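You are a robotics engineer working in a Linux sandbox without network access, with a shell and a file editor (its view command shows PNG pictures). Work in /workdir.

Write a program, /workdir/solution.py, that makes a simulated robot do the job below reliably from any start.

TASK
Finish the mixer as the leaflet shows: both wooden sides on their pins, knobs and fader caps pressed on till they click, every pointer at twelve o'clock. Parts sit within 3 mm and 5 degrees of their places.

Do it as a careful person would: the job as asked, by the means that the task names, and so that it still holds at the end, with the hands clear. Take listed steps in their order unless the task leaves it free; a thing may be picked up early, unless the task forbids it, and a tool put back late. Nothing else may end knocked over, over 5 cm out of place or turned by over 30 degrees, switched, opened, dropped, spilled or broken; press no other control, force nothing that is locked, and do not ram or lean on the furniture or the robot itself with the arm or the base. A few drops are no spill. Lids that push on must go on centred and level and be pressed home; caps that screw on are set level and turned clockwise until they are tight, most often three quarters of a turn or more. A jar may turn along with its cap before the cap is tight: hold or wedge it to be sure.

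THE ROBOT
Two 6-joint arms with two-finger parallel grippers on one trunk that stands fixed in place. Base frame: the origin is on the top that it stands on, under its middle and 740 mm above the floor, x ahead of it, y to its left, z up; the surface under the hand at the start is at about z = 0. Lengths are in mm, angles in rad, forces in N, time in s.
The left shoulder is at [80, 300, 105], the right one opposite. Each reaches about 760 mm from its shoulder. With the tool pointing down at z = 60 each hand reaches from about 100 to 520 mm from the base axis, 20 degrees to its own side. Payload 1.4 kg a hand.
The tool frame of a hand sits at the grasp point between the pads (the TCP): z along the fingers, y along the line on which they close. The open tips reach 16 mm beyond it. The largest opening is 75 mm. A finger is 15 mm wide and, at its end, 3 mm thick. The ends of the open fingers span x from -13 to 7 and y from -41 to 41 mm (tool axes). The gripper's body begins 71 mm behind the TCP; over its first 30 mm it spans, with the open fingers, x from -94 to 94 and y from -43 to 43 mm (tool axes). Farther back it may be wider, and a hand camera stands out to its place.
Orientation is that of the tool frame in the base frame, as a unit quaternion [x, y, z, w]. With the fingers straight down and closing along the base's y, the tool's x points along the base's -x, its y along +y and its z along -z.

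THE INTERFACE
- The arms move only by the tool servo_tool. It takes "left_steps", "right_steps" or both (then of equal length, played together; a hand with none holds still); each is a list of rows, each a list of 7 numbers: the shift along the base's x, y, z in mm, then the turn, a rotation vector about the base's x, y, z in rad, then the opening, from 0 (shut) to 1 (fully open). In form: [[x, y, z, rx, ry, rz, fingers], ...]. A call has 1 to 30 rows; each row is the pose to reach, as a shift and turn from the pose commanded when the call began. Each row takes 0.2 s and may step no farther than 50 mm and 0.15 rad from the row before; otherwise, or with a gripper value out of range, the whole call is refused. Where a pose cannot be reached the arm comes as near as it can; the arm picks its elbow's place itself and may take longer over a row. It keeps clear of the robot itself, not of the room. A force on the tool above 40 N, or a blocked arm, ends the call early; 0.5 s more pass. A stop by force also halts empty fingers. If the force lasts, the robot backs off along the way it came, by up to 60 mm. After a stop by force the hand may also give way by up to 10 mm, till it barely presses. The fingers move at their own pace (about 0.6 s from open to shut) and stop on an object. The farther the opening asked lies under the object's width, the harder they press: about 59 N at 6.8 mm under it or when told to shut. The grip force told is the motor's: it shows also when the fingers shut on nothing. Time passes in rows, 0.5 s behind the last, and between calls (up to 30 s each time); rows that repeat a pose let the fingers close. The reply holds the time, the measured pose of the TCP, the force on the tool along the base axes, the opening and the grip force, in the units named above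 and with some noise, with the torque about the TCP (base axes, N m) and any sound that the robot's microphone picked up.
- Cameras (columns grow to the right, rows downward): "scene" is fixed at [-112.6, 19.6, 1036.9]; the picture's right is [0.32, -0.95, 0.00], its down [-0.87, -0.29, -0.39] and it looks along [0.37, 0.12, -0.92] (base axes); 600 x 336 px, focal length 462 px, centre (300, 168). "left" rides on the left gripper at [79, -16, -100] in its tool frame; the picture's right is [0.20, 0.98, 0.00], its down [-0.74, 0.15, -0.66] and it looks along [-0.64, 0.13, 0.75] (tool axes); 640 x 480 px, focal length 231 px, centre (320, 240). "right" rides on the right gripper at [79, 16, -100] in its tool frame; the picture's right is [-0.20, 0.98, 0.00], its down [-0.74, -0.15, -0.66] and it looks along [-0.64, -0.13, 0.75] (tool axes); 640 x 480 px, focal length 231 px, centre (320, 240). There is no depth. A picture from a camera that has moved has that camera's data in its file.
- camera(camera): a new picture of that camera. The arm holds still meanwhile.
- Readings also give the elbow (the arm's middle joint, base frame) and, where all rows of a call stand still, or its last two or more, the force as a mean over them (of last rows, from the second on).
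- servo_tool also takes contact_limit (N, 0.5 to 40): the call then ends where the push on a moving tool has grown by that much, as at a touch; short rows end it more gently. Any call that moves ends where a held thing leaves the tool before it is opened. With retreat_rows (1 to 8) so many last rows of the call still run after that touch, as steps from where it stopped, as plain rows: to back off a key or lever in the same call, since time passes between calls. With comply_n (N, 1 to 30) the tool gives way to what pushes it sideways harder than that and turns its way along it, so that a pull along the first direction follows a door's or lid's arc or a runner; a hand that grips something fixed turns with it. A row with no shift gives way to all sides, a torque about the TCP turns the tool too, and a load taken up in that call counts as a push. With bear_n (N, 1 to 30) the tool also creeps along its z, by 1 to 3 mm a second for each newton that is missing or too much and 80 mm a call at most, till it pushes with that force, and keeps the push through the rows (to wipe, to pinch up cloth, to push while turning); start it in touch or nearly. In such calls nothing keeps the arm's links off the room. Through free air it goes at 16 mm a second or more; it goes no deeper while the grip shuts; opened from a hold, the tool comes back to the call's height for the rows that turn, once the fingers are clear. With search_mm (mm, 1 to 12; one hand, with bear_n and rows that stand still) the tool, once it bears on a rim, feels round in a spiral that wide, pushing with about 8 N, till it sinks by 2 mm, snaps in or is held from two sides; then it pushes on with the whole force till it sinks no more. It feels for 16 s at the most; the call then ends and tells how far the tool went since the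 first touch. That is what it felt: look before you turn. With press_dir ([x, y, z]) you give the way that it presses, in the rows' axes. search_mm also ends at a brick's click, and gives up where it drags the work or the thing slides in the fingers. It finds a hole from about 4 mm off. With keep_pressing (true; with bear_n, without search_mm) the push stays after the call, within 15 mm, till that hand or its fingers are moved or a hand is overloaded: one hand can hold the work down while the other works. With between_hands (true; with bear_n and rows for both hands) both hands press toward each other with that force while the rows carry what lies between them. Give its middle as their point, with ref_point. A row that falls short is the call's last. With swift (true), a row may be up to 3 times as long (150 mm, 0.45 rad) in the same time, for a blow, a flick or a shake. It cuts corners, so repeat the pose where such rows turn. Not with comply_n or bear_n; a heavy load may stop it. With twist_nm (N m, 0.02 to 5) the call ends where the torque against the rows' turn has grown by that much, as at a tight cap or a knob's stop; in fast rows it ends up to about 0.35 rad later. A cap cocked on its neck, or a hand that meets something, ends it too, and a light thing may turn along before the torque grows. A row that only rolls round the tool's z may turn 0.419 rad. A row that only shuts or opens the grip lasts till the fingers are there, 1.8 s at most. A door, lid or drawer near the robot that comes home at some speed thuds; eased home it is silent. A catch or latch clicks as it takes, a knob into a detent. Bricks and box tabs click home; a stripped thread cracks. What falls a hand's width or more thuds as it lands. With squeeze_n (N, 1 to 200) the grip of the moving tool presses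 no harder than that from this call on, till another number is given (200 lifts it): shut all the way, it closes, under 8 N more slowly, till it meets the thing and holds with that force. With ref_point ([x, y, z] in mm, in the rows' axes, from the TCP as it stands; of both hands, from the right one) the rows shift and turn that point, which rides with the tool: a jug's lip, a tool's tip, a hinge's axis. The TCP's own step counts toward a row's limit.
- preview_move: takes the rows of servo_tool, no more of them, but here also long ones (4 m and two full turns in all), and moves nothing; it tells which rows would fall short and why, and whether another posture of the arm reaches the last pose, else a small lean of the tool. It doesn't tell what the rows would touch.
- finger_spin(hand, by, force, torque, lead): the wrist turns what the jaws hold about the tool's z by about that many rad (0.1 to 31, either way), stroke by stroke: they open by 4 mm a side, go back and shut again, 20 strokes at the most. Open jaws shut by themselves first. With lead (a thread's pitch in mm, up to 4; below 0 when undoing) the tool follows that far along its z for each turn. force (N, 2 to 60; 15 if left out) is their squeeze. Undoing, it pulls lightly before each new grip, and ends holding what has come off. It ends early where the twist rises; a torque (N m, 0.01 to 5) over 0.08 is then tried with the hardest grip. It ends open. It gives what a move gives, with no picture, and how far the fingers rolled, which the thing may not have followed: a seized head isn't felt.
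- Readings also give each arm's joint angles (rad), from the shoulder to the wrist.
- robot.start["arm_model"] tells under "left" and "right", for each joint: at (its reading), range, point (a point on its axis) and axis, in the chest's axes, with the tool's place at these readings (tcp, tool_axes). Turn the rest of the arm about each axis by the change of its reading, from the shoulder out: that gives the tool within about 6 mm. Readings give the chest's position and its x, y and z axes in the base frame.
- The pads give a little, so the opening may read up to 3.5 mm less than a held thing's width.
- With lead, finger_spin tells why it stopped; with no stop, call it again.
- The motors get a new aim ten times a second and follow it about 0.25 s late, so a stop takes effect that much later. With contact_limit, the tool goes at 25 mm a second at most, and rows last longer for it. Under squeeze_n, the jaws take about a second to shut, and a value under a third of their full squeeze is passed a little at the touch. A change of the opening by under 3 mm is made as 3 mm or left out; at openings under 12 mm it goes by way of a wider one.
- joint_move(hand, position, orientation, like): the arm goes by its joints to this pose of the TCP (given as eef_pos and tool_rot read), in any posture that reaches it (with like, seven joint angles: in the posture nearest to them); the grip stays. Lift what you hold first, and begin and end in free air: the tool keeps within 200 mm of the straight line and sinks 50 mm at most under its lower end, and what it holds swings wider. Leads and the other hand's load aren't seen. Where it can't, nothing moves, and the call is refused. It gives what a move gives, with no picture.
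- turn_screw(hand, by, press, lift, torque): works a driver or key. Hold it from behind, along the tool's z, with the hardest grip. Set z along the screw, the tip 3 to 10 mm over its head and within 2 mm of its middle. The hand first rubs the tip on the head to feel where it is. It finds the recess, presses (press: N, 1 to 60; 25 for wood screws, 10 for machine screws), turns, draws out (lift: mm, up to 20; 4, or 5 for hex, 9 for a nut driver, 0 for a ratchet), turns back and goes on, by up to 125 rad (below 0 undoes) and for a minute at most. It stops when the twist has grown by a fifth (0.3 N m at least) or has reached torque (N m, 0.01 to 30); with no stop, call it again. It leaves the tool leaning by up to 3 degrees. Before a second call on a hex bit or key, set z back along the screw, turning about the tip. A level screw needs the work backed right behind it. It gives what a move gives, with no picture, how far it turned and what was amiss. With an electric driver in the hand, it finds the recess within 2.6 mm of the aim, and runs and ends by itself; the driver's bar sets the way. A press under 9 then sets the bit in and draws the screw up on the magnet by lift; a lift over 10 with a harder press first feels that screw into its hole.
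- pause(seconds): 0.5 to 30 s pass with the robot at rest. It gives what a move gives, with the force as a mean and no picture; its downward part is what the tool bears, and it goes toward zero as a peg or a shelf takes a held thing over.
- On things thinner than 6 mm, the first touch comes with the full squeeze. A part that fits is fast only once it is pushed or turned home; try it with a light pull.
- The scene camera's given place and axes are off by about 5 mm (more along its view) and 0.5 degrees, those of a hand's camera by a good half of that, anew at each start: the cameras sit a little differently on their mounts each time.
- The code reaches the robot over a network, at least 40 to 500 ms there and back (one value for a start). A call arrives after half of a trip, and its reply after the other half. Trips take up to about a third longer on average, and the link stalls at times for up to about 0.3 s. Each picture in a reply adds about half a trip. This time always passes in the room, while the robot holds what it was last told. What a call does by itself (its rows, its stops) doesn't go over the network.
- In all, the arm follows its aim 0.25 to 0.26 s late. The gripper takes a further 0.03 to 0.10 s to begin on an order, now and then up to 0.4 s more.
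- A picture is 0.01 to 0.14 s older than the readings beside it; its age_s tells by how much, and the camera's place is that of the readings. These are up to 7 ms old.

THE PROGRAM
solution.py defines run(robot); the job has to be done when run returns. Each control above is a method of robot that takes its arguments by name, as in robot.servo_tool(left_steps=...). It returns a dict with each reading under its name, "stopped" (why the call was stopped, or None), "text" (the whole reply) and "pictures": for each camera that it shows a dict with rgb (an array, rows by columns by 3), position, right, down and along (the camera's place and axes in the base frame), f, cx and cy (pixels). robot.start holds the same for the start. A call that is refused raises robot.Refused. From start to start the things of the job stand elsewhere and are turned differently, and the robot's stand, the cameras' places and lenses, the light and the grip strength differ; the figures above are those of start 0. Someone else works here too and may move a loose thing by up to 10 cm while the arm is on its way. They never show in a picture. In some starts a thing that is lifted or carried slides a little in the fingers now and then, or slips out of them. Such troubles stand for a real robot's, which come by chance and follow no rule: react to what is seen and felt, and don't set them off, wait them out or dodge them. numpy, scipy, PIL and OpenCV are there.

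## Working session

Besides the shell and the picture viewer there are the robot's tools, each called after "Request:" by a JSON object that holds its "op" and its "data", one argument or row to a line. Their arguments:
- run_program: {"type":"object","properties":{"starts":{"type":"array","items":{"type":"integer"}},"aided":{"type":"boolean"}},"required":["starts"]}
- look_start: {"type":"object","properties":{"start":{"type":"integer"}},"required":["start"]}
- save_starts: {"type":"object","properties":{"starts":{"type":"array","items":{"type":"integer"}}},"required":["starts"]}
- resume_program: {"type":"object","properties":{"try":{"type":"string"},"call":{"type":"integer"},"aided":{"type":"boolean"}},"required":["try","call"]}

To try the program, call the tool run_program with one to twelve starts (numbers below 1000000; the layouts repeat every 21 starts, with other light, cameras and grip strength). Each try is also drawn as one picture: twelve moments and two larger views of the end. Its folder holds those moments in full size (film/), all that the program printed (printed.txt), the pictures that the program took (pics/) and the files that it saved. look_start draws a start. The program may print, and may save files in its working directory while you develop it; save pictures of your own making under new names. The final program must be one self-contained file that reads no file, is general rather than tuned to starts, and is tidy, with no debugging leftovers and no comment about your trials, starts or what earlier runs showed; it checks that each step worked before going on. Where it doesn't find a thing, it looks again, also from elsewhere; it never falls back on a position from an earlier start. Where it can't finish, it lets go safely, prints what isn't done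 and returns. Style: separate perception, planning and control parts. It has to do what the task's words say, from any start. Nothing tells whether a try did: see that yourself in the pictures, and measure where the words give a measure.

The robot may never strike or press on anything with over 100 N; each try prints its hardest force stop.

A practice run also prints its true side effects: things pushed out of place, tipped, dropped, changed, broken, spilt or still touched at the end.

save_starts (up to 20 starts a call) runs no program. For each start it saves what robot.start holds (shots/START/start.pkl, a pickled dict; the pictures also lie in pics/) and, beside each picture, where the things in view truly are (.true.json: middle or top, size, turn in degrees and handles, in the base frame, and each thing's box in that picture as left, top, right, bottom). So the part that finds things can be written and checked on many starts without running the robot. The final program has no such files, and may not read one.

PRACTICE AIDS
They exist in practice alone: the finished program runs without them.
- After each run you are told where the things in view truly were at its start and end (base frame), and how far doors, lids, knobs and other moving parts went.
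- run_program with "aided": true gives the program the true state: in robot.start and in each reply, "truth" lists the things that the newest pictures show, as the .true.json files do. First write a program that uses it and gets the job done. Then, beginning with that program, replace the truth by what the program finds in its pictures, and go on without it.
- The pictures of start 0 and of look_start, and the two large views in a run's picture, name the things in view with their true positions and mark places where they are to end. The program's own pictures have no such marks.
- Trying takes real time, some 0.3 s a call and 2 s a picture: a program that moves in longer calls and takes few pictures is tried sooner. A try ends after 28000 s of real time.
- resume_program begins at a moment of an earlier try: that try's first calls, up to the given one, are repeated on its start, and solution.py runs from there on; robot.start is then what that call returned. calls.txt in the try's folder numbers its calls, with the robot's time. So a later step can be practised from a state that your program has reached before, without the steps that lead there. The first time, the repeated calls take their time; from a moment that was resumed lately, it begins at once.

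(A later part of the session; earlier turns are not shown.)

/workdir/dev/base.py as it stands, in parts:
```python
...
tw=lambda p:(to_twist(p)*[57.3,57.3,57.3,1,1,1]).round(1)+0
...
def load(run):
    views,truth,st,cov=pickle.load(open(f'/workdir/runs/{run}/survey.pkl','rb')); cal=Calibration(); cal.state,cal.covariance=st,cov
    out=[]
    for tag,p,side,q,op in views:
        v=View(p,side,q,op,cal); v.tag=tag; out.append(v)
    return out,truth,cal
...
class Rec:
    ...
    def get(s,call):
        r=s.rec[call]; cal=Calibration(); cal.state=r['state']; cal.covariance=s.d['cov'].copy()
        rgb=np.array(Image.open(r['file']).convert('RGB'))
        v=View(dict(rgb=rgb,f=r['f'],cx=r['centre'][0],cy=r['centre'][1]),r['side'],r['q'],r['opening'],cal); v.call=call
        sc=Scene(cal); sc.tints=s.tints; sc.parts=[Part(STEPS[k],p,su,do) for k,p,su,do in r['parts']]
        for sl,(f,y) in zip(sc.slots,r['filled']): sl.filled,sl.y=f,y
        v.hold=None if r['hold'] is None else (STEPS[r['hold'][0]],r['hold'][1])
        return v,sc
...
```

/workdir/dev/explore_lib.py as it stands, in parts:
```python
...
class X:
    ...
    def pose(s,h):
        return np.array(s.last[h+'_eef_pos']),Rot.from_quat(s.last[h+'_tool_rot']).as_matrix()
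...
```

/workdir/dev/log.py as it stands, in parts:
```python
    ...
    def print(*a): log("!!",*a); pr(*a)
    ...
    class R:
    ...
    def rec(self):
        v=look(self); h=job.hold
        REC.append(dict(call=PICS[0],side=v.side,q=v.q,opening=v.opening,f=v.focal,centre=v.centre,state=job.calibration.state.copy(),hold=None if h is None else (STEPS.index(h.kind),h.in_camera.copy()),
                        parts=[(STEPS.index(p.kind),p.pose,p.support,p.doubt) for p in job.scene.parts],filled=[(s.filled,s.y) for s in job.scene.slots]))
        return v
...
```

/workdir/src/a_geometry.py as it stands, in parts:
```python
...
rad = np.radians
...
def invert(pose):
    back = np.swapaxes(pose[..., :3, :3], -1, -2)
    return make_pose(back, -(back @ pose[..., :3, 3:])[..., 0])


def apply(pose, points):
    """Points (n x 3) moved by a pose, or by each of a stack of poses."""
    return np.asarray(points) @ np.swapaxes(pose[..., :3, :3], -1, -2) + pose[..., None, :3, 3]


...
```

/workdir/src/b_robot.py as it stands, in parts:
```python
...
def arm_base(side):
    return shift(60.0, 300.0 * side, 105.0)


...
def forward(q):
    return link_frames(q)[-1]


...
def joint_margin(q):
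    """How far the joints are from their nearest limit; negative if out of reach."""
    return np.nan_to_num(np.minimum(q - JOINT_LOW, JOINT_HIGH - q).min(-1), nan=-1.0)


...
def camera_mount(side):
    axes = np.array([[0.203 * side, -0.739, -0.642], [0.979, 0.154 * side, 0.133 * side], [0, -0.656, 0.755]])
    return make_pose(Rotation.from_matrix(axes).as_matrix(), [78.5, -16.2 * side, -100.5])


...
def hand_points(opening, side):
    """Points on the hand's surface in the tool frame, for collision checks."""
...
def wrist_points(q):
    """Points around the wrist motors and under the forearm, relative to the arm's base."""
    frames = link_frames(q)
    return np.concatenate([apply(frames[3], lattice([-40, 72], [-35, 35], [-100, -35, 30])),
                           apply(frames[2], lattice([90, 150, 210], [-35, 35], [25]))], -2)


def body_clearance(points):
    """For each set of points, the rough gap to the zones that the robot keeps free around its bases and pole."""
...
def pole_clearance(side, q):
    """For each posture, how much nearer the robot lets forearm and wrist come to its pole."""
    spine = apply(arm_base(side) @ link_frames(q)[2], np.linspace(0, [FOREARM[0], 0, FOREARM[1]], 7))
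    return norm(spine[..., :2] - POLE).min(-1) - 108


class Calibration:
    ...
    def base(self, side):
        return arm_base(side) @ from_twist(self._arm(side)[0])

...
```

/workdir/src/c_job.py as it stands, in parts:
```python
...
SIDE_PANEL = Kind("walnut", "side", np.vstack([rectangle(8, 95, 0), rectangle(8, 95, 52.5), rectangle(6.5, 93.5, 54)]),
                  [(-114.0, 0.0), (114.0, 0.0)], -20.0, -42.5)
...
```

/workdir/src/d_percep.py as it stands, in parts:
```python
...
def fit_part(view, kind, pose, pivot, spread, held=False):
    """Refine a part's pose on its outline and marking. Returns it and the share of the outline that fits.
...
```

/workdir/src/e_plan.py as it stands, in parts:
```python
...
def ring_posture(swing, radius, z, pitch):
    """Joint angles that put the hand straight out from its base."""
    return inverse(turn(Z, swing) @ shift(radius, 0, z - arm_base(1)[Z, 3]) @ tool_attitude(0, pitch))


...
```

```bash
cd /workdir; cat tmp/r1.py; echo ------; cat tmp/c2.py; echo ------; cat tmp/p1.py; echo -----; cat tmp/p3.py; echo ----; cat dev/brief.py; ls runs | tail -20; ls shots | head -30
```

```text
exec(open('/workdir/dev/base.py').read())
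def setup(run,call):
    R=Rec(run); call=max(k for k in R.rec if k<=call); v,sc=R.get(call)
    solid=np.unpackbits(R.d['clutter']).reshape(sc.CELLS)>0; sc.clutter=ndimage.distance_transform_edt(~solid)*sc.CELL
    pl=Planner(sc); pl.sides=R.d['sides']; return R,v,sc,pl
def top(sc,paths=()):
    h=(sc.clutter==0).sum(2)*8; im=cv2.applyColorMap(np.clip(h*255/280,0,255).astype(np.uint8).T[::-1],cv2.COLORMAP_TURBO)[...,::-1]; im=cv2.resize(im,None,fx=5,fy=5,interpolation=cv2.INTER_NEAREST)
    px=lambda p:(((np.array(p)[...,:2]-sc.CORNER[:2])/8*5)*[1,-1]+[0,1200]).astype(np.int32)
    cv2.polylines(im,[px(apply(sc.calibration.face(),rectangle(*PLATE_HALF,0)))],True,(255,255,255))
    for p in sc.loose(): cv2.polylines(im,[px(apply(p.pose,rectangle(*p.kind.half[:2],0)))],True,(255,255,0))
    for s in (1,-1): cv2.circle(im,tuple(map(int,px([60,300*s]))),30,(255,255,255))
    for P in paths: cv2.polylines(im,[px(P)],False,(255,0,255))
    return im[150:1050]
------
exec(open('/workdir/tmp/r1.py').read())
def survey_views(run):
    R=Rec(run); calls=sorted(R.rec); n=next(i for i,c in enumerate(calls) if R.rec[c]['parts']); v,sc=R.get(calls[n]); V=[R.get(c)[0] for c in calls[:n]]
    for v in V: v.locate(sc.calibration)
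    sw=[V[0:7],V[7:13],V[13:20],V[20:26]]; sw=[s for s in sw if s[0].side in R.d['sides']]
    return R,sc,[v for v in V if v.side in R.d['sides']],sw
if __name__=='__main__':
  T=[];U=[]
  for run in sys.argv[1:]:
    R,sc,V,sw=survey_views(run); P=np.vstack([stereo_points(*p) for s in sw for p in zip(s,s[1:])]); t0=time.time()
    sc.map_clutter(P,[]) if 0 else None
    solid=np.unpackbits(R.d['clutter']).reshape(sc.CELLS)>0; sc.clutter=(~solid)*1.; T.append(top(sc)[:,150:])
    sc.map_clutter(P,V); U.append(top(sc)[:,150:]); pl=Planner(sc); pl.sides=R.d['sides']
    print(run,len(P),round(time.time()-t0,1),[(p.kind.colour,p.pose[:2,3].round().tolist(),c) for p in sc.loose() for c in [round(float(min(pl.pick_costs(s,p).min() for s in pl.sides)),1)] if c>3])
  grid(T+U,len(T),s=.55)
------
exec(open('/workdir/dev/base.py').read())
L=pickle.load(open('tmp/layouts.pkl','rb')); tops=[]; out={}
for s in (0,1,2,9,3,4,6,16):
    V,T,cal=load(f'013_start{s}'); sc=Scene(cal); t0=time.time()
    sides=[sd for sd in (1,-1) if sum(v.side==sd and v.tag=='cal' for v in V)>2]; V=[v for v in V if v.side in sides]
    for sd in sides: sc.tints[sd]=table_tint([v for v in V if v.side==sd and v.tag=='low'])
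    for v in V: sc.note_parts(v)
    t1=time.time(); C=[]
    for sd in sides:
        for tag,top in (('high',400),('low',140)):
            W=[v for v in V if v.side==sd and v.tag==tag]
            P=np.vstack([stereo_points(a,b) for a,b in zip(W,W[1:])]); C.append(P)
    sc.map_clutter(np.vstack(C)); print(s,sides,round(t1-t0,1),round(time.time()-t1,1))
    lo=sc.loose(); print("   least",min(round(float(p.support),1) for p in lo),len(lo),"best extra",max((round(float(p.support),1),p.kind.colour) for p in sc.parts if p not in lo))
    print("   panels",[(p.pose[:2,3].round(),round(np.degrees(yaw_of(p.pose))%180),round(float(p.support),1),round(p.doubt)) for p in sc.parts if p.kind is SIDE_PANEL],[np.round(t['centre'][:2]) for t in L[s] if 'walnut' in t['name']])
    h=(sc.clutter==0).sum(2)*8; im=cv2.applyColorMap(np.clip(h*255/280,0,255).astype(np.uint8).T[::-1],cv2.COLORMAP_TURBO)[...,::-1]; im=cv2.resize(im,None,fx=3,fy=3,interpolation=cv2.INTER_NEAREST)
    px=lambda p:(((np.array(p)[...,:2]-sc.CORNER[:2])/8*3)*[1,-1]+[0,720]).astype(np.int32)
    cv2.polylines(im,[px(apply(cal.face(),rectangle(*PLATE_HALF,0)))],True,(255,255,255))
    for p in lo: cv2.polylines(im,[px(apply(p.pose,rectangle(*p.kind.half[:2],0)))],True,(255,255,0))
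    for t in L[s]: cv2.circle(im,tuple(map(int,px(t['centre']))),1,(255,255,255),-1)
    tops.append(im); out[s]=(sc.clutter.astype(np.float32),[(STEPS.index(p.kind),p.pose) for p in lo],cal.state,sides)
grid([t[100:640] for t in tops],4); pickle.dump(out,open('tmp/scenes.pkl','wb'))
-----
exec(open('/workdir/dev/base.py').read())
L=pickle.load(open('tmp/layouts.pkl','rb')); SC=pickle.load(open('tmp/scenes.pkl','rb'))
def scene(s):
    cal=Calibration(); sc=Scene(cal); m=L[s][0]; cal.set_mixer(shift(*m['centre'])@turn(Z,rad(m['yaw'])))
    for t in L[s]:
        for k in STEPS:
            if t['name'].split()[0]==k.colour and t['name'].split()[-1] in ('knob','cap','panel'): sc.parts.append(Part(k,shift(*t['centre'][:2])@turn(Z,rad(t['yaw'])),4,200))
    g=lattice(np.arange(0,200,3),np.arange(-210,210,3)); P=np.c_[g[:,0]+505,g[:,1]+m['centre'][1]-15,25+g[:,0]*1.25]
    for p in sc.parts: P=P[solid_distance(P*[1,1,0],p.pose,p.kind.half)>25]
    sc.map_clutter(P)
    for sl,y in zip(sc.slots[-5:],[-30,-55,-40,-62,-36]): sl.y=y
    return cal,sc
if __name__=='__main__':
  for s in map(int,sys.argv[1:]):
    cal,sc=scene(s); pl=Planner(sc); pl.sides=[sd for sd in (1,-1) if len(pl.calibration_postures(sd))]; t0=time.time(); out=[]; side=1; q=parked(1); vias=0; worst=99
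    for k in STEPS:
        for n in range(12):
            if not sc.candidates(k): break
            mv=pl.next_move(sc.candidates(k),sc.open_slots(k),side)
            if mv is None: out.append(f'FAIL({k.name} {[p.pose[:2,3].round().tolist() for p in sc.candidates(k)]})'); break
            if mv.side!=side: q=parked(mv.side)
            side=mv.side; pitch=round(np.degrees(np.arcsin(-mv.grasp[Z,X])))
            out.append(f"{k.colour[0]}{'L' if side>0 else 'R'}{'*' if mv.place is not None else ''}{mv.cost:.0f}"+(f'/{pitch}' if pitch else ''))
            a=pl.above(side,mv.part.pose@mv.grasp,CARRY_HEIGHT,mv.opening)
            goal=mv.place if mv.place is not None else cal.face()@shift(mv.slot.x,mv.slot.y,k.seat)@turn(Z,mv.flip)
            b=pl.above(side,goal@mv.grasp,CARRY_HEIGHT-goal[Z,3],20); assert min(joint_margin(a),joint_margin(b))>0.02
            load=apply(invert(mv.grasp),lattice([-1,1],np.linspace(-1,1,5),[0])*k.half)
            r1=pl.route(side,q,a,mv.opening); sc.parts.remove(mv.part); r2=pl.route(side,a,b,16,load); vias+=len(r1)+len(r2)-2
            for st,r,ld in ((q,r1,load[:0]),(a,r2,load)):
                Q=np.vstack([np.linspace(x,y,20) for x,y in zip([st]+r,r)]); g=pl.clearance(side,Q,20,ld); worst=min(worst,g.min()); g.min()<5 and print("  tight",k.name,len(r),len(ld),g[::3].round(),st,r[-1])
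            q=b
            if mv.place is None: mv.slot.filled=True
            else: mv.part.pose=mv.place; sc.parts.append(mv.part)
    print(s,pl.sides,f"{time.time()-t0:.0f}s vias {vias} gap {worst:.0f}:"," ".join(o for o in out if "*" in o or "FAIL" in o or float(o[2:].split("/")[0])>4),flush=True)
----
import sys,re,glob
def brief(f):
    out=[]; cur=''
    for l in open(f):
        l=re.sub(' +',' ',l.strip()).replace('[ ','[').replace(' ]',']'); n,_,t=l.partition(' '); w=t.split(' ')
        v=[float(x) for x in re.findall(r'-?\d+\.?\d*',t[t.rfind('['):])] if '[' in t else []
        if ' at [' in t and w[0]!='->': out.append(cur); cur=f'{n} {w[0]}'; last=t; continue
        if w[0]=='->': cur+=' '+re.sub(r'at |open |cost |slot |\.(?=[ \]])','',t[3:]).replace('pitch ','p')
        elif w[0]=='hover': cur+=f' hov{v[2:5]}' if abs(v[2])>12 or max(map(abs,v[3:5]))>5 else ''
        elif w[0]=='close': cur+=f' close{v[2:]}' if abs(v[2])>10 or max(map(abs,v[3:]))>3.5 else ''
        elif w[0]=='down': cur+=f' h{w[-1]}'
        elif w[0] in('grip','recognise','lowered'): pass
        elif w[0]=='hold':
            sh=[float(x) for x in re.findall(r'\d+\.?\d*',t[:t.index(']')])]
            cur+=f' hold{sh}{v}' if max(sh)<.45 or max(map(abs,v[:3]))>2.5 or max(map(abs,v[3:]))>1.8 else ''
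        elif w[0]=='face': cur+=f' face{w[1]}{v}' if int(w[1])<50 or max(map(abs,v[3:]))>2.5 else ''
        elif w[0]=='lined': cur+=f' lined{v}' if max(map(abs,v[3:]))>3 else ''
        elif w[0]=='engage': cur+=' e'+t[t.index(')')+2:].split(' ')[0]
        elif w[0]=='heard': cur+='' if t=='heard snap stopped None' else ' <'+t+'>'
        elif w[0]=='press': cur+=f' P{w[1]}'+('' if w[2]=='True' else 'x')
        elif w[0]=='eased': cur+=(f' tilt{(v[0]**2+v[1]**2)**.5:.1f}' if v[0]**2+v[1]**2>1 else '')+f' d{v[3]},{v[4]},{v[5]}'
        elif w[0]=='check': cur+=f' chk{w[1]} {v[2]}° {v[3]} {v[4]}'+(f' z{v[5]}' if v[5] else '')
        elif w[0] in('mixer','calibrated','sides','levers','end','looking'): out.append(cur); cur=n+' '+t
        else: cur+=' | '+t[:230]
    return "\n".join(o for o in out+[cur] if o)
def dull(l):
    m=re.fullmatch(r'\d+ \w+( hov\[.*?\])? [LR] \[.*?\] p-?\d+ \d+ [\d.]+ -?\d+ h(-?[\d.]+)( e\S+){1,2} P14x? d\S+ chk([\d.]+) (\S+)° (\S+) (\S+)',l)
    return l.split()[1] in('mixer','levers','calibrated') or bool(m) and abs(float(m[2]))<2.5 and abs(float(m[5]))<2.6
ALL='-a' in sys.argv
for a in [a for a in sys.argv[1:] if a!='-a']:
    for f in sorted(glob.glob(f'/workdir/runs/{a}/log.txt')): print('==',f.split('/')[3]); print('\n'.join(l for l in brief(f).split('\n') if ALL or not dull(l)))
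013_start16
013_start2
013_start3
013_start4
013_start6
013_start9
014_start0
015_start0
015_start1
016_start0
016_start1
017_start0
017_start13
018_start0
019_start0
019_start1
019_start13
019_start16
019_start5
019_start9
0
1
10
11
12
13
14
15
16
17
18
19
2
20
21
22
23
24
25
26
27
28
29
3
30
31
32
33
34
35
```

View /workdir/start0/pics/000_scene.png

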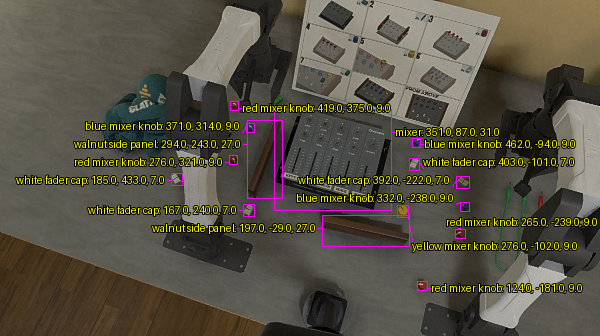

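```bash
cd /workdir; python3 - <<'E'
import pickle,numpy as np
L=pickle.load(open('tmp/layouts.pkl','rb'))
print(type(L),len(L))
for t in L[1]: print({k:(np.round(v).tolist() if not isinstance(v,str) else v) for k,v in t.items()})
for s in range(21):
    m=L[s][0]; P=[(np.round(t['centre'][:2]).astype(int).tolist(),round(t['yaw'])%180) for t in L[s] if 'walnut' in t['name']]
    print(s,np.round(m['centre'][:2]),round(m['yaw']),P,[ (t['name'],np.round(t['centre']).tolist()) for t in L[s] if 'leaf' in t['name']])
E
ls runs/019_start1 runs/019_start1/film; cat runs/019_start1/printed.txt | tail -20
```

```text
<class 'dict'> 21
{'name': 'mixer', 'centre': [327.0, 20.0, 31.0], 'size': [245.0, 190.0, 61.0], 'yaw': -90.0, 'tilt': 0, 'foot_top_z': [0.0, 61.0], 'box': [0, 0, 137, 168]}
{'name': 'walnut side panel', 'centre': [252.0, 171.0, 27.0], 'size': [16.0, 190.0, 54.0], 'yaw': -91.0, 'tilt': 0, 'foot_top_z': [0.0, 54.0], 'box': [60, 0, 160, 57]}
{'name': 'walnut side panel', 'centre': [518.0, -253.0, 27.0], 'size': [16.0, 190.0, 54.0], 'yaw': 94.0, 'tilt': 0, 'foot_top_z': [0.0, 54.0]}
{'name': 'red mixer knob', 'centre': [150.0, 98.0, 9.0], 'size': [17.0, 17.0, 18.0], 'yaw': 51.0, 'tilt': 0, 'foot_top_z': [0.0, 18.0]}
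{'name': 'red mixer knob', 'centre': [338.0, -246.0, 9.0], 'size': [17.0, 17.0, 18.0], 'yaw': -104.0, 'tilt': 0, 'foot_top_z': [0.0, 18.0]}
{'name': 'red mixer knob', 'centre': [135.0, 31.0, 9.0], 'size': [17.0, 17.0, 18.0], 'yaw': 161.0, 'tilt': 0, 'foot_top_z': [0.0, 18.0]}
{'name': 'blue mixer knob', 'centre': [372.0, 300.0, 9.0], 'size': [17.0, 17.0, 18.0], 'yaw': 54.0, 'tilt': 0, 'foot_top_z': [0.0, 18.0], 'box': [317, 115, 339, 144]}
{'name': 'blue mixer knob', 'centre': [327.0, -135.0, 9.0], 'size': [17.0, 17.0, 18.0], 'yaw': 154.0, 'tilt': 0, 'foot_top_z': [0.0, 18.0]}
{'name': 'blue mixer knob', 'centre': [190.0, -235.0, 9.0], 'size': [17.0, 17.0, 18.0], 'yaw': -96.0, 'tilt': 0, 'foot_top_z': [0.0, 18.0]}
{'name': 'blue mixer knob', 'centre': [369.0, 213.0, 9.0], 'size': [17.0, 17.0, 18.0], 'yaw': -164.0, 'tilt': 0, 'foot_top_z': [0.0, 18.0], 'box': [200, 84, 231, 116]}
{'name': 'yellow mixer knob', 'centre': [274.0, -149.0, 9.0], 'size': [23.0, 23.0, 18.0], 'yaw': -30.0, 'tilt': 0, 'foot_top_z': [0.0, 18.0]}
{'name': 'white fader cap', 'centre': [294.0, 364.0, 7.0], 'size': [14.0, 24.0, 14.0], 'yaw': 12.0, 'tilt': 0, 'foot_top_z': [0.0, 14.0], 'box': [429, 7, 482, 38]}
{'name': 'white fader cap', 'centre': [420.0, -172.0, 7.0], 'size': [14.0, 24.0, 14.0], 'yaw': -5.0, 'tilt': 0, 'foot_top_z': [0.0, 14.0]}
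{'name': 'white fader cap', 'centre': [282.0, 216.0, 7.0], 'size': [14.0, 24.0, 14.0], 'yaw': -5.0, 'tilt': 0, 'foot_top_z': [0.0, 14.0]}
{'name': 'white fader cap', 'centre': [460.0, -134.0, 7.0], 'size': [14.0, 24.0, 14.0], 'yaw': 29.0, 'tilt': 0, 'foot_top_z': [0.0, 14.0]}
{'name': 'green fader cap', 'centre': [280.0, 263.0, 7.0], 'size': [14.0, 24.0, 14.0], 'yaw': 12.0, 'tilt': 0, 'foot_top_z': [0.0, 14.0]}
{'name': 'red mixer knob', 'centre': [245.0, 348.0, 9.0], 'size': [17.0, 17.0, 18.0], 'yaw': -1.0, 'tilt': 0, 'foot_top_z': [0.0, 18.0]}
0 [351.  87.] -89 [([294, 243], 90), ([197, -29], 5)] []
1 [327.  20.] -90 [([252, 171], 89), ([518, -253], 94)] []
2 [ 321. -134.] -89 [([321, 39], 82), ([325, -283], 91)] []
3 [256. 265.] -93 [([408, 624], 93), ([183, 15], 13)] []
4 [279. 365.] -1 [([101, 569], 176), ([435, 64], 100)] []
5 [317. -17.] 175 [([142, 291], 178), ([264, -158], 86)] []
6 [ 288. -211.] 176 [([194, -60], 80), ([286, -347], 94)] []
7 [276. -11.] -93 [([450, 153], 170), ([382, -182], 86)] []
8 [341. -28.] -94 [([267, 130], 92), ([325, -183], 91)] []
9 [ 322. -409.] -89 [([253, -247], 93), ([243, -578], 93)] [('mixer leaflet', [610.0, -498.0, 133.0])]
10 [320.  -6.] -92 [([153, -48], 166), ([335, -173], 81)] []
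11 [ 353. -126.] -89 [([146, -21], 26), ([384, -419], 86)] []
12 [ 326. -124.] -86 [([295, 39], 89), ([325, -283], 91)] []
13 [281. -14.] -84 [([326, 150], 92), ([296, -181], 92)] []
14 [304.  61.] 2 [([362, 252], 85), ([325, -83], 91)] []
15 [ 317. -157.] -86 [([309, 8], 87), ([446, -205], 3)] []
16 [261.  96.] 96 [([570, 322], 92), ([311, -73], 88)] []
17 [351.  17.] -91 [([126, -23], 15), ([219, -158], 92)] []
18 [323. -22.] -89 [([325, 143], 89), ([155, -87], 3)] []
19 [ 348. -128.] -85 [([386, 59], 91), ([312, -283], 89)] []
20 [206. -20.] 2 [([242, 203], 92), ([397, -45], 18)] []
runs/019_start1:
calls.txt
film
film.png
log.txt
pics
printed.txt
rec.pkl
solution.py

runs/019_start1/film:
00_0s.png
01_68s.png
02_140s.png
03_230s.png
04_365s.png
05_565s.png
06_916s.png
07_1132s.png
08_1394s.png
09_1717s.png
10_2118s.png
11_2495s.png
While backing off: the table was not felt
While backing off: the table was not felt
While backing off: the table was not felt
While backing off: the table was not felt
red knob: it is not where it was seen
red knob: it is not where it was seen
red knob: it is not where it was seen
red knob: it is not where it was seen
red knob: a pose is out of reach
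red knob: a pose is out of reach
While backing off: the table was not felt
While backing off: the table was not felt
While backing off: the table was not felt
While backing off: the table was not felt
red knob: it is not where it was seen
red knob: it is not where it was seen
blue knob: the fingers landed on something
blue knob: the fingers landed on something
blue knob: a pose is out of reach
Not fitted: red knob, red knob, red knob, white cap
```

```bash
cd /workdir; cat dev/stats.py; cat tmp/s1.py; python3 dev/brief.py -a '019_*' | grep -E ' e\S+ e\S+' | cut -c1-200; python3 - <<'E'
import pickle,numpy as np
L=pickle.load(open('tmp/layouts.pkl','rb'))
for s in range(21):
    for t in L[s]:
        c=np.array(t['centre'][:2]); d=min(np.hypot(*(c-[60,300*k])) for k in (1,-1))
        if d<150 or c[0]<110: print(s,t['name'],c.round(),round(d))
E
```

```text
import sys,re,glob,numpy as np
np.set_printoptions(precision=1,suppress=True,linewidth=170)
def parse(pats):
    D=[]
    for a in pats:
      for f in sorted(glob.glob(f'/workdir/runs/{a}/log.txt')):
        cur=None
        for l in open(f):
            w=l.split(); v=[float(x) for x in re.findall(r'-?\d+\.?\d*',l[l.rfind('['):])] if '[' in l else []
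            if len(w)<2: continue
            if ' at [' in l and w[1]!='->': cur=dict(run=f.split('/')[3],call=int(w[0]),kind=w[1],holds=[],eng=[],lined=[],face=[])
            if cur is None: continue
            if w[1]=='->': cur['arm']=w[2]; cur['pitch']=float(w[w.index('pitch')+1]); cur['open']=float(w[w.index('open')+1])
            if w[1]=='hover': cur['hover']=v
            if w[1]=='close': cur['close']=v
            if w[1]=='hold': cur['holds'].append(v)
            if w[1]=='lined': cur['lined'].append(v)
            if w[1]=='engage': cur['eng'].append((eval(l[l.index('('):l.index(')')+1]),float(l[l.index(')')+1:].split()[0]),v))
            if w[1]=='press': cur['press']=[float(x) for x in re.findall(r'-?\d+\.?\d*',l[l.index('['):])]
            if w[1]=='eased': cur['eased']=v
            if w[1]=='check' and 'check' not in cur: cur['check']=v; D.append(cur)
    return D
exec(open('/workdir/dev/stats.py').read())
D=parse(['019_*'])
K=[d for d in D if d['kind'] in('red','blue','yellow') and abs(d['check'][2])<6 and d['run']!='019_start1']
A=np.array([[d['close'][2],d['holds'][0][2],sum(h[2] for h in d['holds'][1:]),d['eased'][2],1] for d in K]); y=np.array([d['check'][2] for d in K])
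c=np.linalg.lstsq(A,y,rcond=None)[0]; print(len(K),A.std(0),y.std().round(2),c.round(2).tolist(),(y-A@c).std().round(2))
for run in sorted({d['run'] for d in D}):
  for arm in 'LR':
    S=[d for d in D if d['run']==run and d['arm']==arm and d['kind']!='walnut']
    print(run[4:],arm,' '.join(f"{d['kind'][0]}{d['pitch']:.0f}{'x'*(len(d['eng'])-1)}({d['eased'][3]+d['eng'][-1][0][0]:.1f},{d['eased'][4]+d['eng'][-1][0][1]:.1f})" for d in S))
120 walnut hov[1.0, 3.1, 6.7] R [214 -32] p12 34 2.3 114 close[0.1, 0.3, -6.9, 1.6] h1.8 hold[0.7][1.1, -0.1, 0.0, 0.7, 1.6, 3.8] e3.7 e-5.0 P14x d0.3,1.3,-1.7 chk0.72 0.0° 0.3 -1.1 z-0.7
170 red L [428 380] p0 35 0.9 -82 h0.0 e0.1 e-5.6 P14 d-1.5,-0.5,-0.7 chk0.86 7.1° -0.4 -0.5 | turned [0.3 0.2 -2.2 0.2 -0.3 -4.] [0.01, 0.03, 0.33] chk0.91 6.9° -0.4 -0.3 | turned [-0.1 0.1 -2.7 -1.3
229 red R [283 -238] p-24 35 1.5 38 h0.5 lined[0.3, -0.6, 0.3, -3.5, -1.4, 2.2] e-0.7 e-0.1 e-0.0 e-8.9 P14 d0.3,-0.3,-0.9 chk0.8 0.3° 0.2 -0.7
305 blue R [350 -234] p-12 35 0.8 38 h-0.9 e-1.6 e0.4 e-0.0 e0.6 e0.1 e-0.1 e-0.1 e0.7 | !! blue knob: it would not go on | put down [220. 80.] 0.6
349 blue R [220 82] p-12 35 0.8 38 h-0.8 e-1.3 e-5.5 P14 d-2.2,1.6,-1.1 chk0.93 3.8° 0.3 -0.3 | turned [-0.6 0.2 -2.4 0.7 0.3 -1.6] [-0.16, 0.14, 0.46] chk0.87 4.2° 0.3 -0.3 | turned [-0.4 0.4 -2.5 0.
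487 white R [420 -98] p12 32 1.7 38 h-0.9 e-0.4 e-0.6 e-1.2 e-0.1 e0.3 e-6.6 P14 d-1.5,0.8,0.1 chk0.95 -2.7° 0.1 0.2
210 red L [128 32] p0 35 0.0 -42 h-0.3 lined[0.9, 0.5, 0.3, 2.4, -3.1, -8.3] lined[0.9, 0.6, 0.7, 2.1, -1.9, -4.4] e8.5 hold[0.2, 0.1, 0.7][0.0, 0.0, 0.2, 0.0, 0.0, -3.2] lined[-0.5, -0.7, -0.6, -4.3,
297 red L [200 118] p0 35 0.0 -42 h-0.5 lined[1.1, 0.5, 0.0, 1.0, -4.4, -7.0] e6.1 hold[0.4, 0.4, 0.3][0.0, 0.0, 0.1, 0.0, 0.1, 0.1] lined[0.2, -0.5, -0.5, -3.5, -1.0, 0.1] hold[0.4, 0.4, 0.4][0.0, 0.
359 red hov[-13.6, -0.9, 1.3] L [188 66] p0 35 0.0 -42 h-0.1 hold[1.0][0.0, 0.0, 2.6, 0.6, -0.2, 0.0] lined[0.3, 0.5, 0.2, 1.7, -2.0, -3.9] e7.2 hold[0.4, 0.6, 0.6][0.0, 0.0, 0.0, 0.0, 0.0, -3.0] line
407 red hov[9.4, 8.4, -3.1] L [189 62] p0 35 0.0 -42 h-0.0 hold[1.0][0.0, 0.0, 3.1, 0.7, -0.3, 0.0] lined[0.1, 0.5, 0.0, 2.5, -1.8, -3.6] e7.8 hold[0.4, 0.6, 0.7][0.0, 0.0, 0.0, 0.0, 0.0, -3.4] lined[
460 red L [206 124] p0 35 0.0 -42 h-0.6 hold[0.6, 0.7, 0.6][0.0, 0.0, 1.4, 0.0, 0.1, -4.5] lined[1.1, 0.3, -1.9, 0.7, -3.1, 1.6] e3.9 lined[-1.3, -0.6, -1.0, -0.6, 3.4, 4.1] e3.0 e1.7 hold[0.3, 0.3, 0
518 red hov[0.8, 8.8, -0.8] L [188 64] p0 35 0.0 -42 h-0.4 hold[1.0][0.0, 0.0, 4.2, -0.2, -0.1, 0.0] lined[0.1, 0.4, 0.8, 0.3, -1.2, -3.1] e7.9 hold[0.5, 0.6, 0.6][0.0, 0.0, 0.0, 0.0, 0.0, -3.7] lined
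593 red L [225 176] p-12 35 0.6 -2 h-0.4 e5.7 e2.9 hold[0.4, 0.4, 0.4][0.0, 0.0, 0.6, 0.0, 0.1, 0.0] lined[-0.4, -0.4, -0.9, -1.5, -0.4, 3.1] e3.8 hold[0.1, 0.1, 0.6][0.0, 0.0, 0.0, 0.0, 0.0, -6.1] li
836 blue L [366 206] p0 35 2.9 -82 h6.0 hold[0.7][0.0, 0.0, -3.9, 2.4, 1.5, 0.0] e5.3 e-5.3 P14 d-1.1,-1.1,-1.2 chk0.82 0.7° -0.5 -0.5
906 white R [405 -180] p0 32 0.0 38 h-0.8 e-0.4 e-0.9 e-0.7 e-4.6 P14 d1.0,-0.5,1.0 chk0.94 0.2° 0.0 0.2
090 walnut R [296 -176] p0 34 0.1 114 h1.8 hold[0.4][0.3, 0.0, 0.0, -0.6, 0.2, -1.0] e-0.5 e-0.6 e-1.0 <heard None stopped stopped in row 12 (right hand): the held thing left the tool; the commanded p
495 white L [395 216] p12 32 3.1 -42 h-0.3 e-0.5 e-0.5 e-0.3 e-1.0 e-6.2 P14 d0.8,-1.2,0.0 chk0.93 0.2° -0.3 0.1
118 walnut L [118 84] p0 34 0.1 114 close[0.0, 1.1, -4.5, 0.0] h0.6 face144[0.3, -0.3, 0.1, 3.5, -0.4, -2.1] lined[-0.2, -0.3, 0.2, -0.6, -4.2, -0.4] e2.0 e1.5 e1.1 e-7.2 P14x d-1.1,-2.0,-1.3 chk0.57 
433 white R [438 -57] p0 32 2.6 -82 h0.9 e1.0 e-5.5 P14 d0.0,0.4,-0.8 chk0.98 -0.2° -0.2 -0.1
588 green L [394 157] p0 42 1.2 80 h-0.2 e-0.5 e-6.3 P14 d-1.1,-0.4,0.5 chk0.84 0.2° 0.4 0.0
0 red mixer knob [ 124. -181.] 135
0 white fader cap [167. 240.] 123
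1 blue mixer knob [ 190. -235.] 145
2 red mixer knob [99.  1.] 302
3 white fader cap [ 99. 550.] 253
4 walnut side panel [101. 569.] 272
5 walnut side panel [142. 291.] 82
5 red mixer knob [90. 75.] 227
5 blue mixer knob [  13. -127.] 179
7 white fader cap [178. 233.] 136
8 red mixer knob [ 72. -55.] 245
8 white fader cap [101. 153.] 153
9 red mixer knob [  92. -592.] 294
10 red mixer knob [ 162. -195.] 146
10 white fader cap [139. 236.] 102
11 red mixer knob [ 141. -255.] 93
13 red mixer knob [  88. -105.] 197
14 blue mixer knob [165. 253.] 115
15 red mixer knob [ 121. -216.] 104
16 white fader cap [205. 292.] 145
16 blue mixer knob [  94. -150.] 154
18 red mixer knob [  93. -130.] 173
19 red mixer knob [ 172. -232.] 131
20 red mixer knob [ 60. 104.] 196
20 red mixer knob [182. 308.] 122
20 red mixer knob [  88. -172.] 131
20 blue mixer knob [ 173. -240.] 128
20 white fader cap [163. 245.] 117
```

```bash
cd /workdir; cat > tmp/h1.py <<'E'
exec(open('/workdir/dev/base.py').read())
for run in sorted(glob.glob('runs/019_*')):
    run=run[5:]; R=Rec(run); prev=None; first=None
    for c in sorted(R.rec):
        r=R.rec[c]
        if r['hold'] is None or r['hold'][0]!=0: first=None; continue
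        v,sc=R.get(c)
        if first is None:
            p=v.pose@v.hold[1]; q,sh=fit_part(v,SIDE_PANEL,p,p,[0.004,0.003,0.03,1.5,4,0.3],True); first=invert(v.pose)@q
            print(run,c,'measure',round(sh,2),tw(invert(p)@q))
        else:
            p=v.pose@first; q,sh=fit_part(v,SIDE_PANEL,p,p,[0.001,0.001,0.01,0.2,4,0.01],True)
            print('      ',c,'follow',round(sh,2),tw(invert(p)@q))
E
python3 tmp/h1.py; for f in runs/019_*/log.txt; do echo $f $(grep -E '^\S+ +(down|->)' $f | awk '/->/{a=$3} /down/{print a $NF}' | head -12); done
```

```text
019_start0 108 measure 0.83 [ 0.   0.  -0.1  0.3 -0.9  0. ]
       111 follow 0.84 [0.  0.  0.  0.1 0.  0. ]
019_start0 132 measure 0.5 [ 0.  -0.1  0.3 -0.3 -0.7  0. ]
       135 follow 0.58 [ 0.   0.  -0.7  0.5  1.6  0. ]
       139 follow 0.66 [ 0.   0.  -0.3  0.3  1.4  0. ]
019_start1 102 measure 0.87 [ 0.1  0.3 -0.1 -0.2  0.2 -0.2]
       105 follow 0.62 [ 0.   0.  -0.2  0.4  0.   0. ]
       107 follow 0.66 [ 0.   0.  -0.2  0.5  0.   0. ]
019_start1 142 measure 0.88 [ 0.1 -0.3  0.1 -0.3 -0.7 -0.2]
       145 follow 0.95 [ 0.  -0.1  0.1  0.2  0.   0. ]
019_start13 101 measure 0.42 [ 0.   0.  -0.1 -0.9  0.   0. ]
       104 follow 0.67 [0.  0.  0.3 0.3 0.  0. ]
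       108 follow 0.63 [0.  0.  0.3 0.3 0.  0. ]
       112 follow 0.64 [0.  0.  0.2 0.3 0.  0. ]
       116 follow 0.49 [ 0.   0.  -0.1  0.1  0.   0. ]
019_start13 132 measure 0.76 [-0.3 -0.6 -0.3 -1.8  1.2  0.4]
       135 follow 0.73 [0.  0.  0.5 0.5 0.  0. ]
019_start13 160 measure 0.62 [ 0.  -0.1 -0.1  0.1 -1.2  0. ]
       163 follow 0.68 [0.  0.  0.6 0.7 0.  0. ]
019_start13 188 measure 0.86 [-0.1 -0.3  0.1  0.1  0.1  0.2]
       191 follow 0.73 [0.  0.  0.1 0.3 0.  0. ]
019_start16 100 measure 0.76 [-0.1  0.3 -0.2 -0.7  0.4  0.2]
       103 follow 0.84 [ 0.   0.1  0.  -0.1 -0.9  0. ]
019_start16 130 measure 0.78 [ 0.   0.1  0.1 -0.4 -0.6  0. ]
       133 follow 0.61 [ 0.   0.  -0.1  0.   0.   0. ]
       135 follow 0.75 [ 0.   0.   0.2 -0.3  0.   0. ]
       139 follow 0.78 [ 0.   0.  -0.1 -0.1  0.   0. ]
       143 follow 0.81 [ 0.   0.  -0.2 -0.1  0.   0. ]
       147 follow 0.8 [ 0.   0.  -0.2 -0.1  0.   0. ]
019_start5 100 measure 0.54 [ 0.   0.   0.  -0.6  0.2  0. ]
       103 follow 0.76 [0.  0.  0.5 0.  0.  0. ]
019_start9 83 measure 0.55 [ 0.   0.  -0.1 -0.4  0.6  0. ]
       86 follow 0.69 [ 0.   0.   0.4  0.4 -0.7  0. ]
019_start9 105 measure 0.62 [ 0.   0.  -1.3  1.5 -1.5  0. ]
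       108 follow 0.9 [ 0.  -0.1  1.4 -1.5 -0.1  0. ]
runs/019_start0/log.txt L1.3 R1.8 L-0.1 L0.0 L0.7 R0.5 L-0.2 L-0.1 R-0.9 R-0.8 R0.2 L-0.4
runs/019_start1/log.txt L-0.1 R2.8 R1.0 R-0.2 L-0.4 L-0.3 L-0.6 L-0.5 L-0.1 L-0.0 L-0.6 L-0.4
runs/019_start13/log.txt R1.8 L2.7 L4.0 L2.9 R0.2 R-0.1 L-0.8 L-0.5 R0.5 R0.1 L-0.8 L-0.2
runs/019_start16/log.txt R1.7 L0.6 L1.1 L0.3 L1.4 R-0.2 R-1.1 R-0.4 L1.4 L-0.1 L1.6 L0.1
runs/019_start5/log.txt R0.9 R-0.4 R0.0 L1.5 L-0.1 L-0.1 R-0.2 L-0.3 R0.3 R-0.5 R-0.3 R-0.3
runs/019_start9/log.txt R1.9 R1.6 R-0.3 R0.8 R0.2 R0.3 R-0.1 R-0.4 R-0.1 R-0.3 R0.1 R-0.3
```

```bash
cd /workdir; cat > tmp/n1.py <<'E'
exec(open('/workdir/dev/base.py').read())
for r,z,p in ((200,165,8),(200,165,-10),(200,165,-20),(190,140,-20),(170,150,-15),(200,130,-25),(220,150,-25)):
    q=ring_posture(0,r,z,rad(p)); cam=arm_base(1)@forward(q)@camera_mount(1); d=cam[:3,:3]@[0,-1.0,1]; 
    Q=np.tile(q,(7,1)); Q[:,0]=np.linspace(-1.57,1.57,7)
    pts=apply(arm_base(1),np.concatenate([apply(forward(Q),hand_points(0,1)),wrist_points(Q)],-2))
    print(r,z,p,q,round(float(joint_margin(q)),2),'cam',cam[:3,3]-[60,300,0],'near',round(cam[0,3]-60-d[0]*cam[2,3]/d[2]),'low',pts[...,2].min().round(),body_clearance(pts).min().round(),pole_clearance(1,Q).min().round())
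E
python3 tmp/n1.py
```

```text
200 165 8 [ 0.   -0.22  1.85  1.38 -0.    0.  ] 0.16 cam [108.28 -16.2  253.6 ] near 126 low 148.0 -9.0 9.0
200 165 -10 [ 0.    0.05  1.66  1.61 -0.    0.  ] -0.07 cam [140.14 -16.2  277.6 ] near 71 low 148.0 -12.0 -31.0
200 165 -20 [ 0.    0.2   1.57  1.73 -0.    0.  ] -0.19 cam [160.61 -16.2  286.29] near 34 low 148.0 -12.0 -31.0
190 140 -20 [ 0.    0.16  1.71  1.62 -0.    0.  ] -0.08 cam [150.61 -16.2  261.29] near 35 low 123.0 -13.0 -32.0
170 150 -15 [ 0.    0.01  1.79  1.6  -0.    0.  ] -0.06 cam [120.19 -16.2  267.39] near 28 low 133.0 -10.0 -29.0
200 130 -25 [ 0.    0.27  1.66  1.65 -0.    0.  ] -0.11 cam [171.33 -16.2  254.26] near 31 low 113.0 -13.0 -33.0
220 150 -25 [ 0.    0.34  1.48  1.75 -0.    0.  ] -0.21 cam [191.33 -16.2  274.26] near 40 low 133.0 -13.0 -30.0
```

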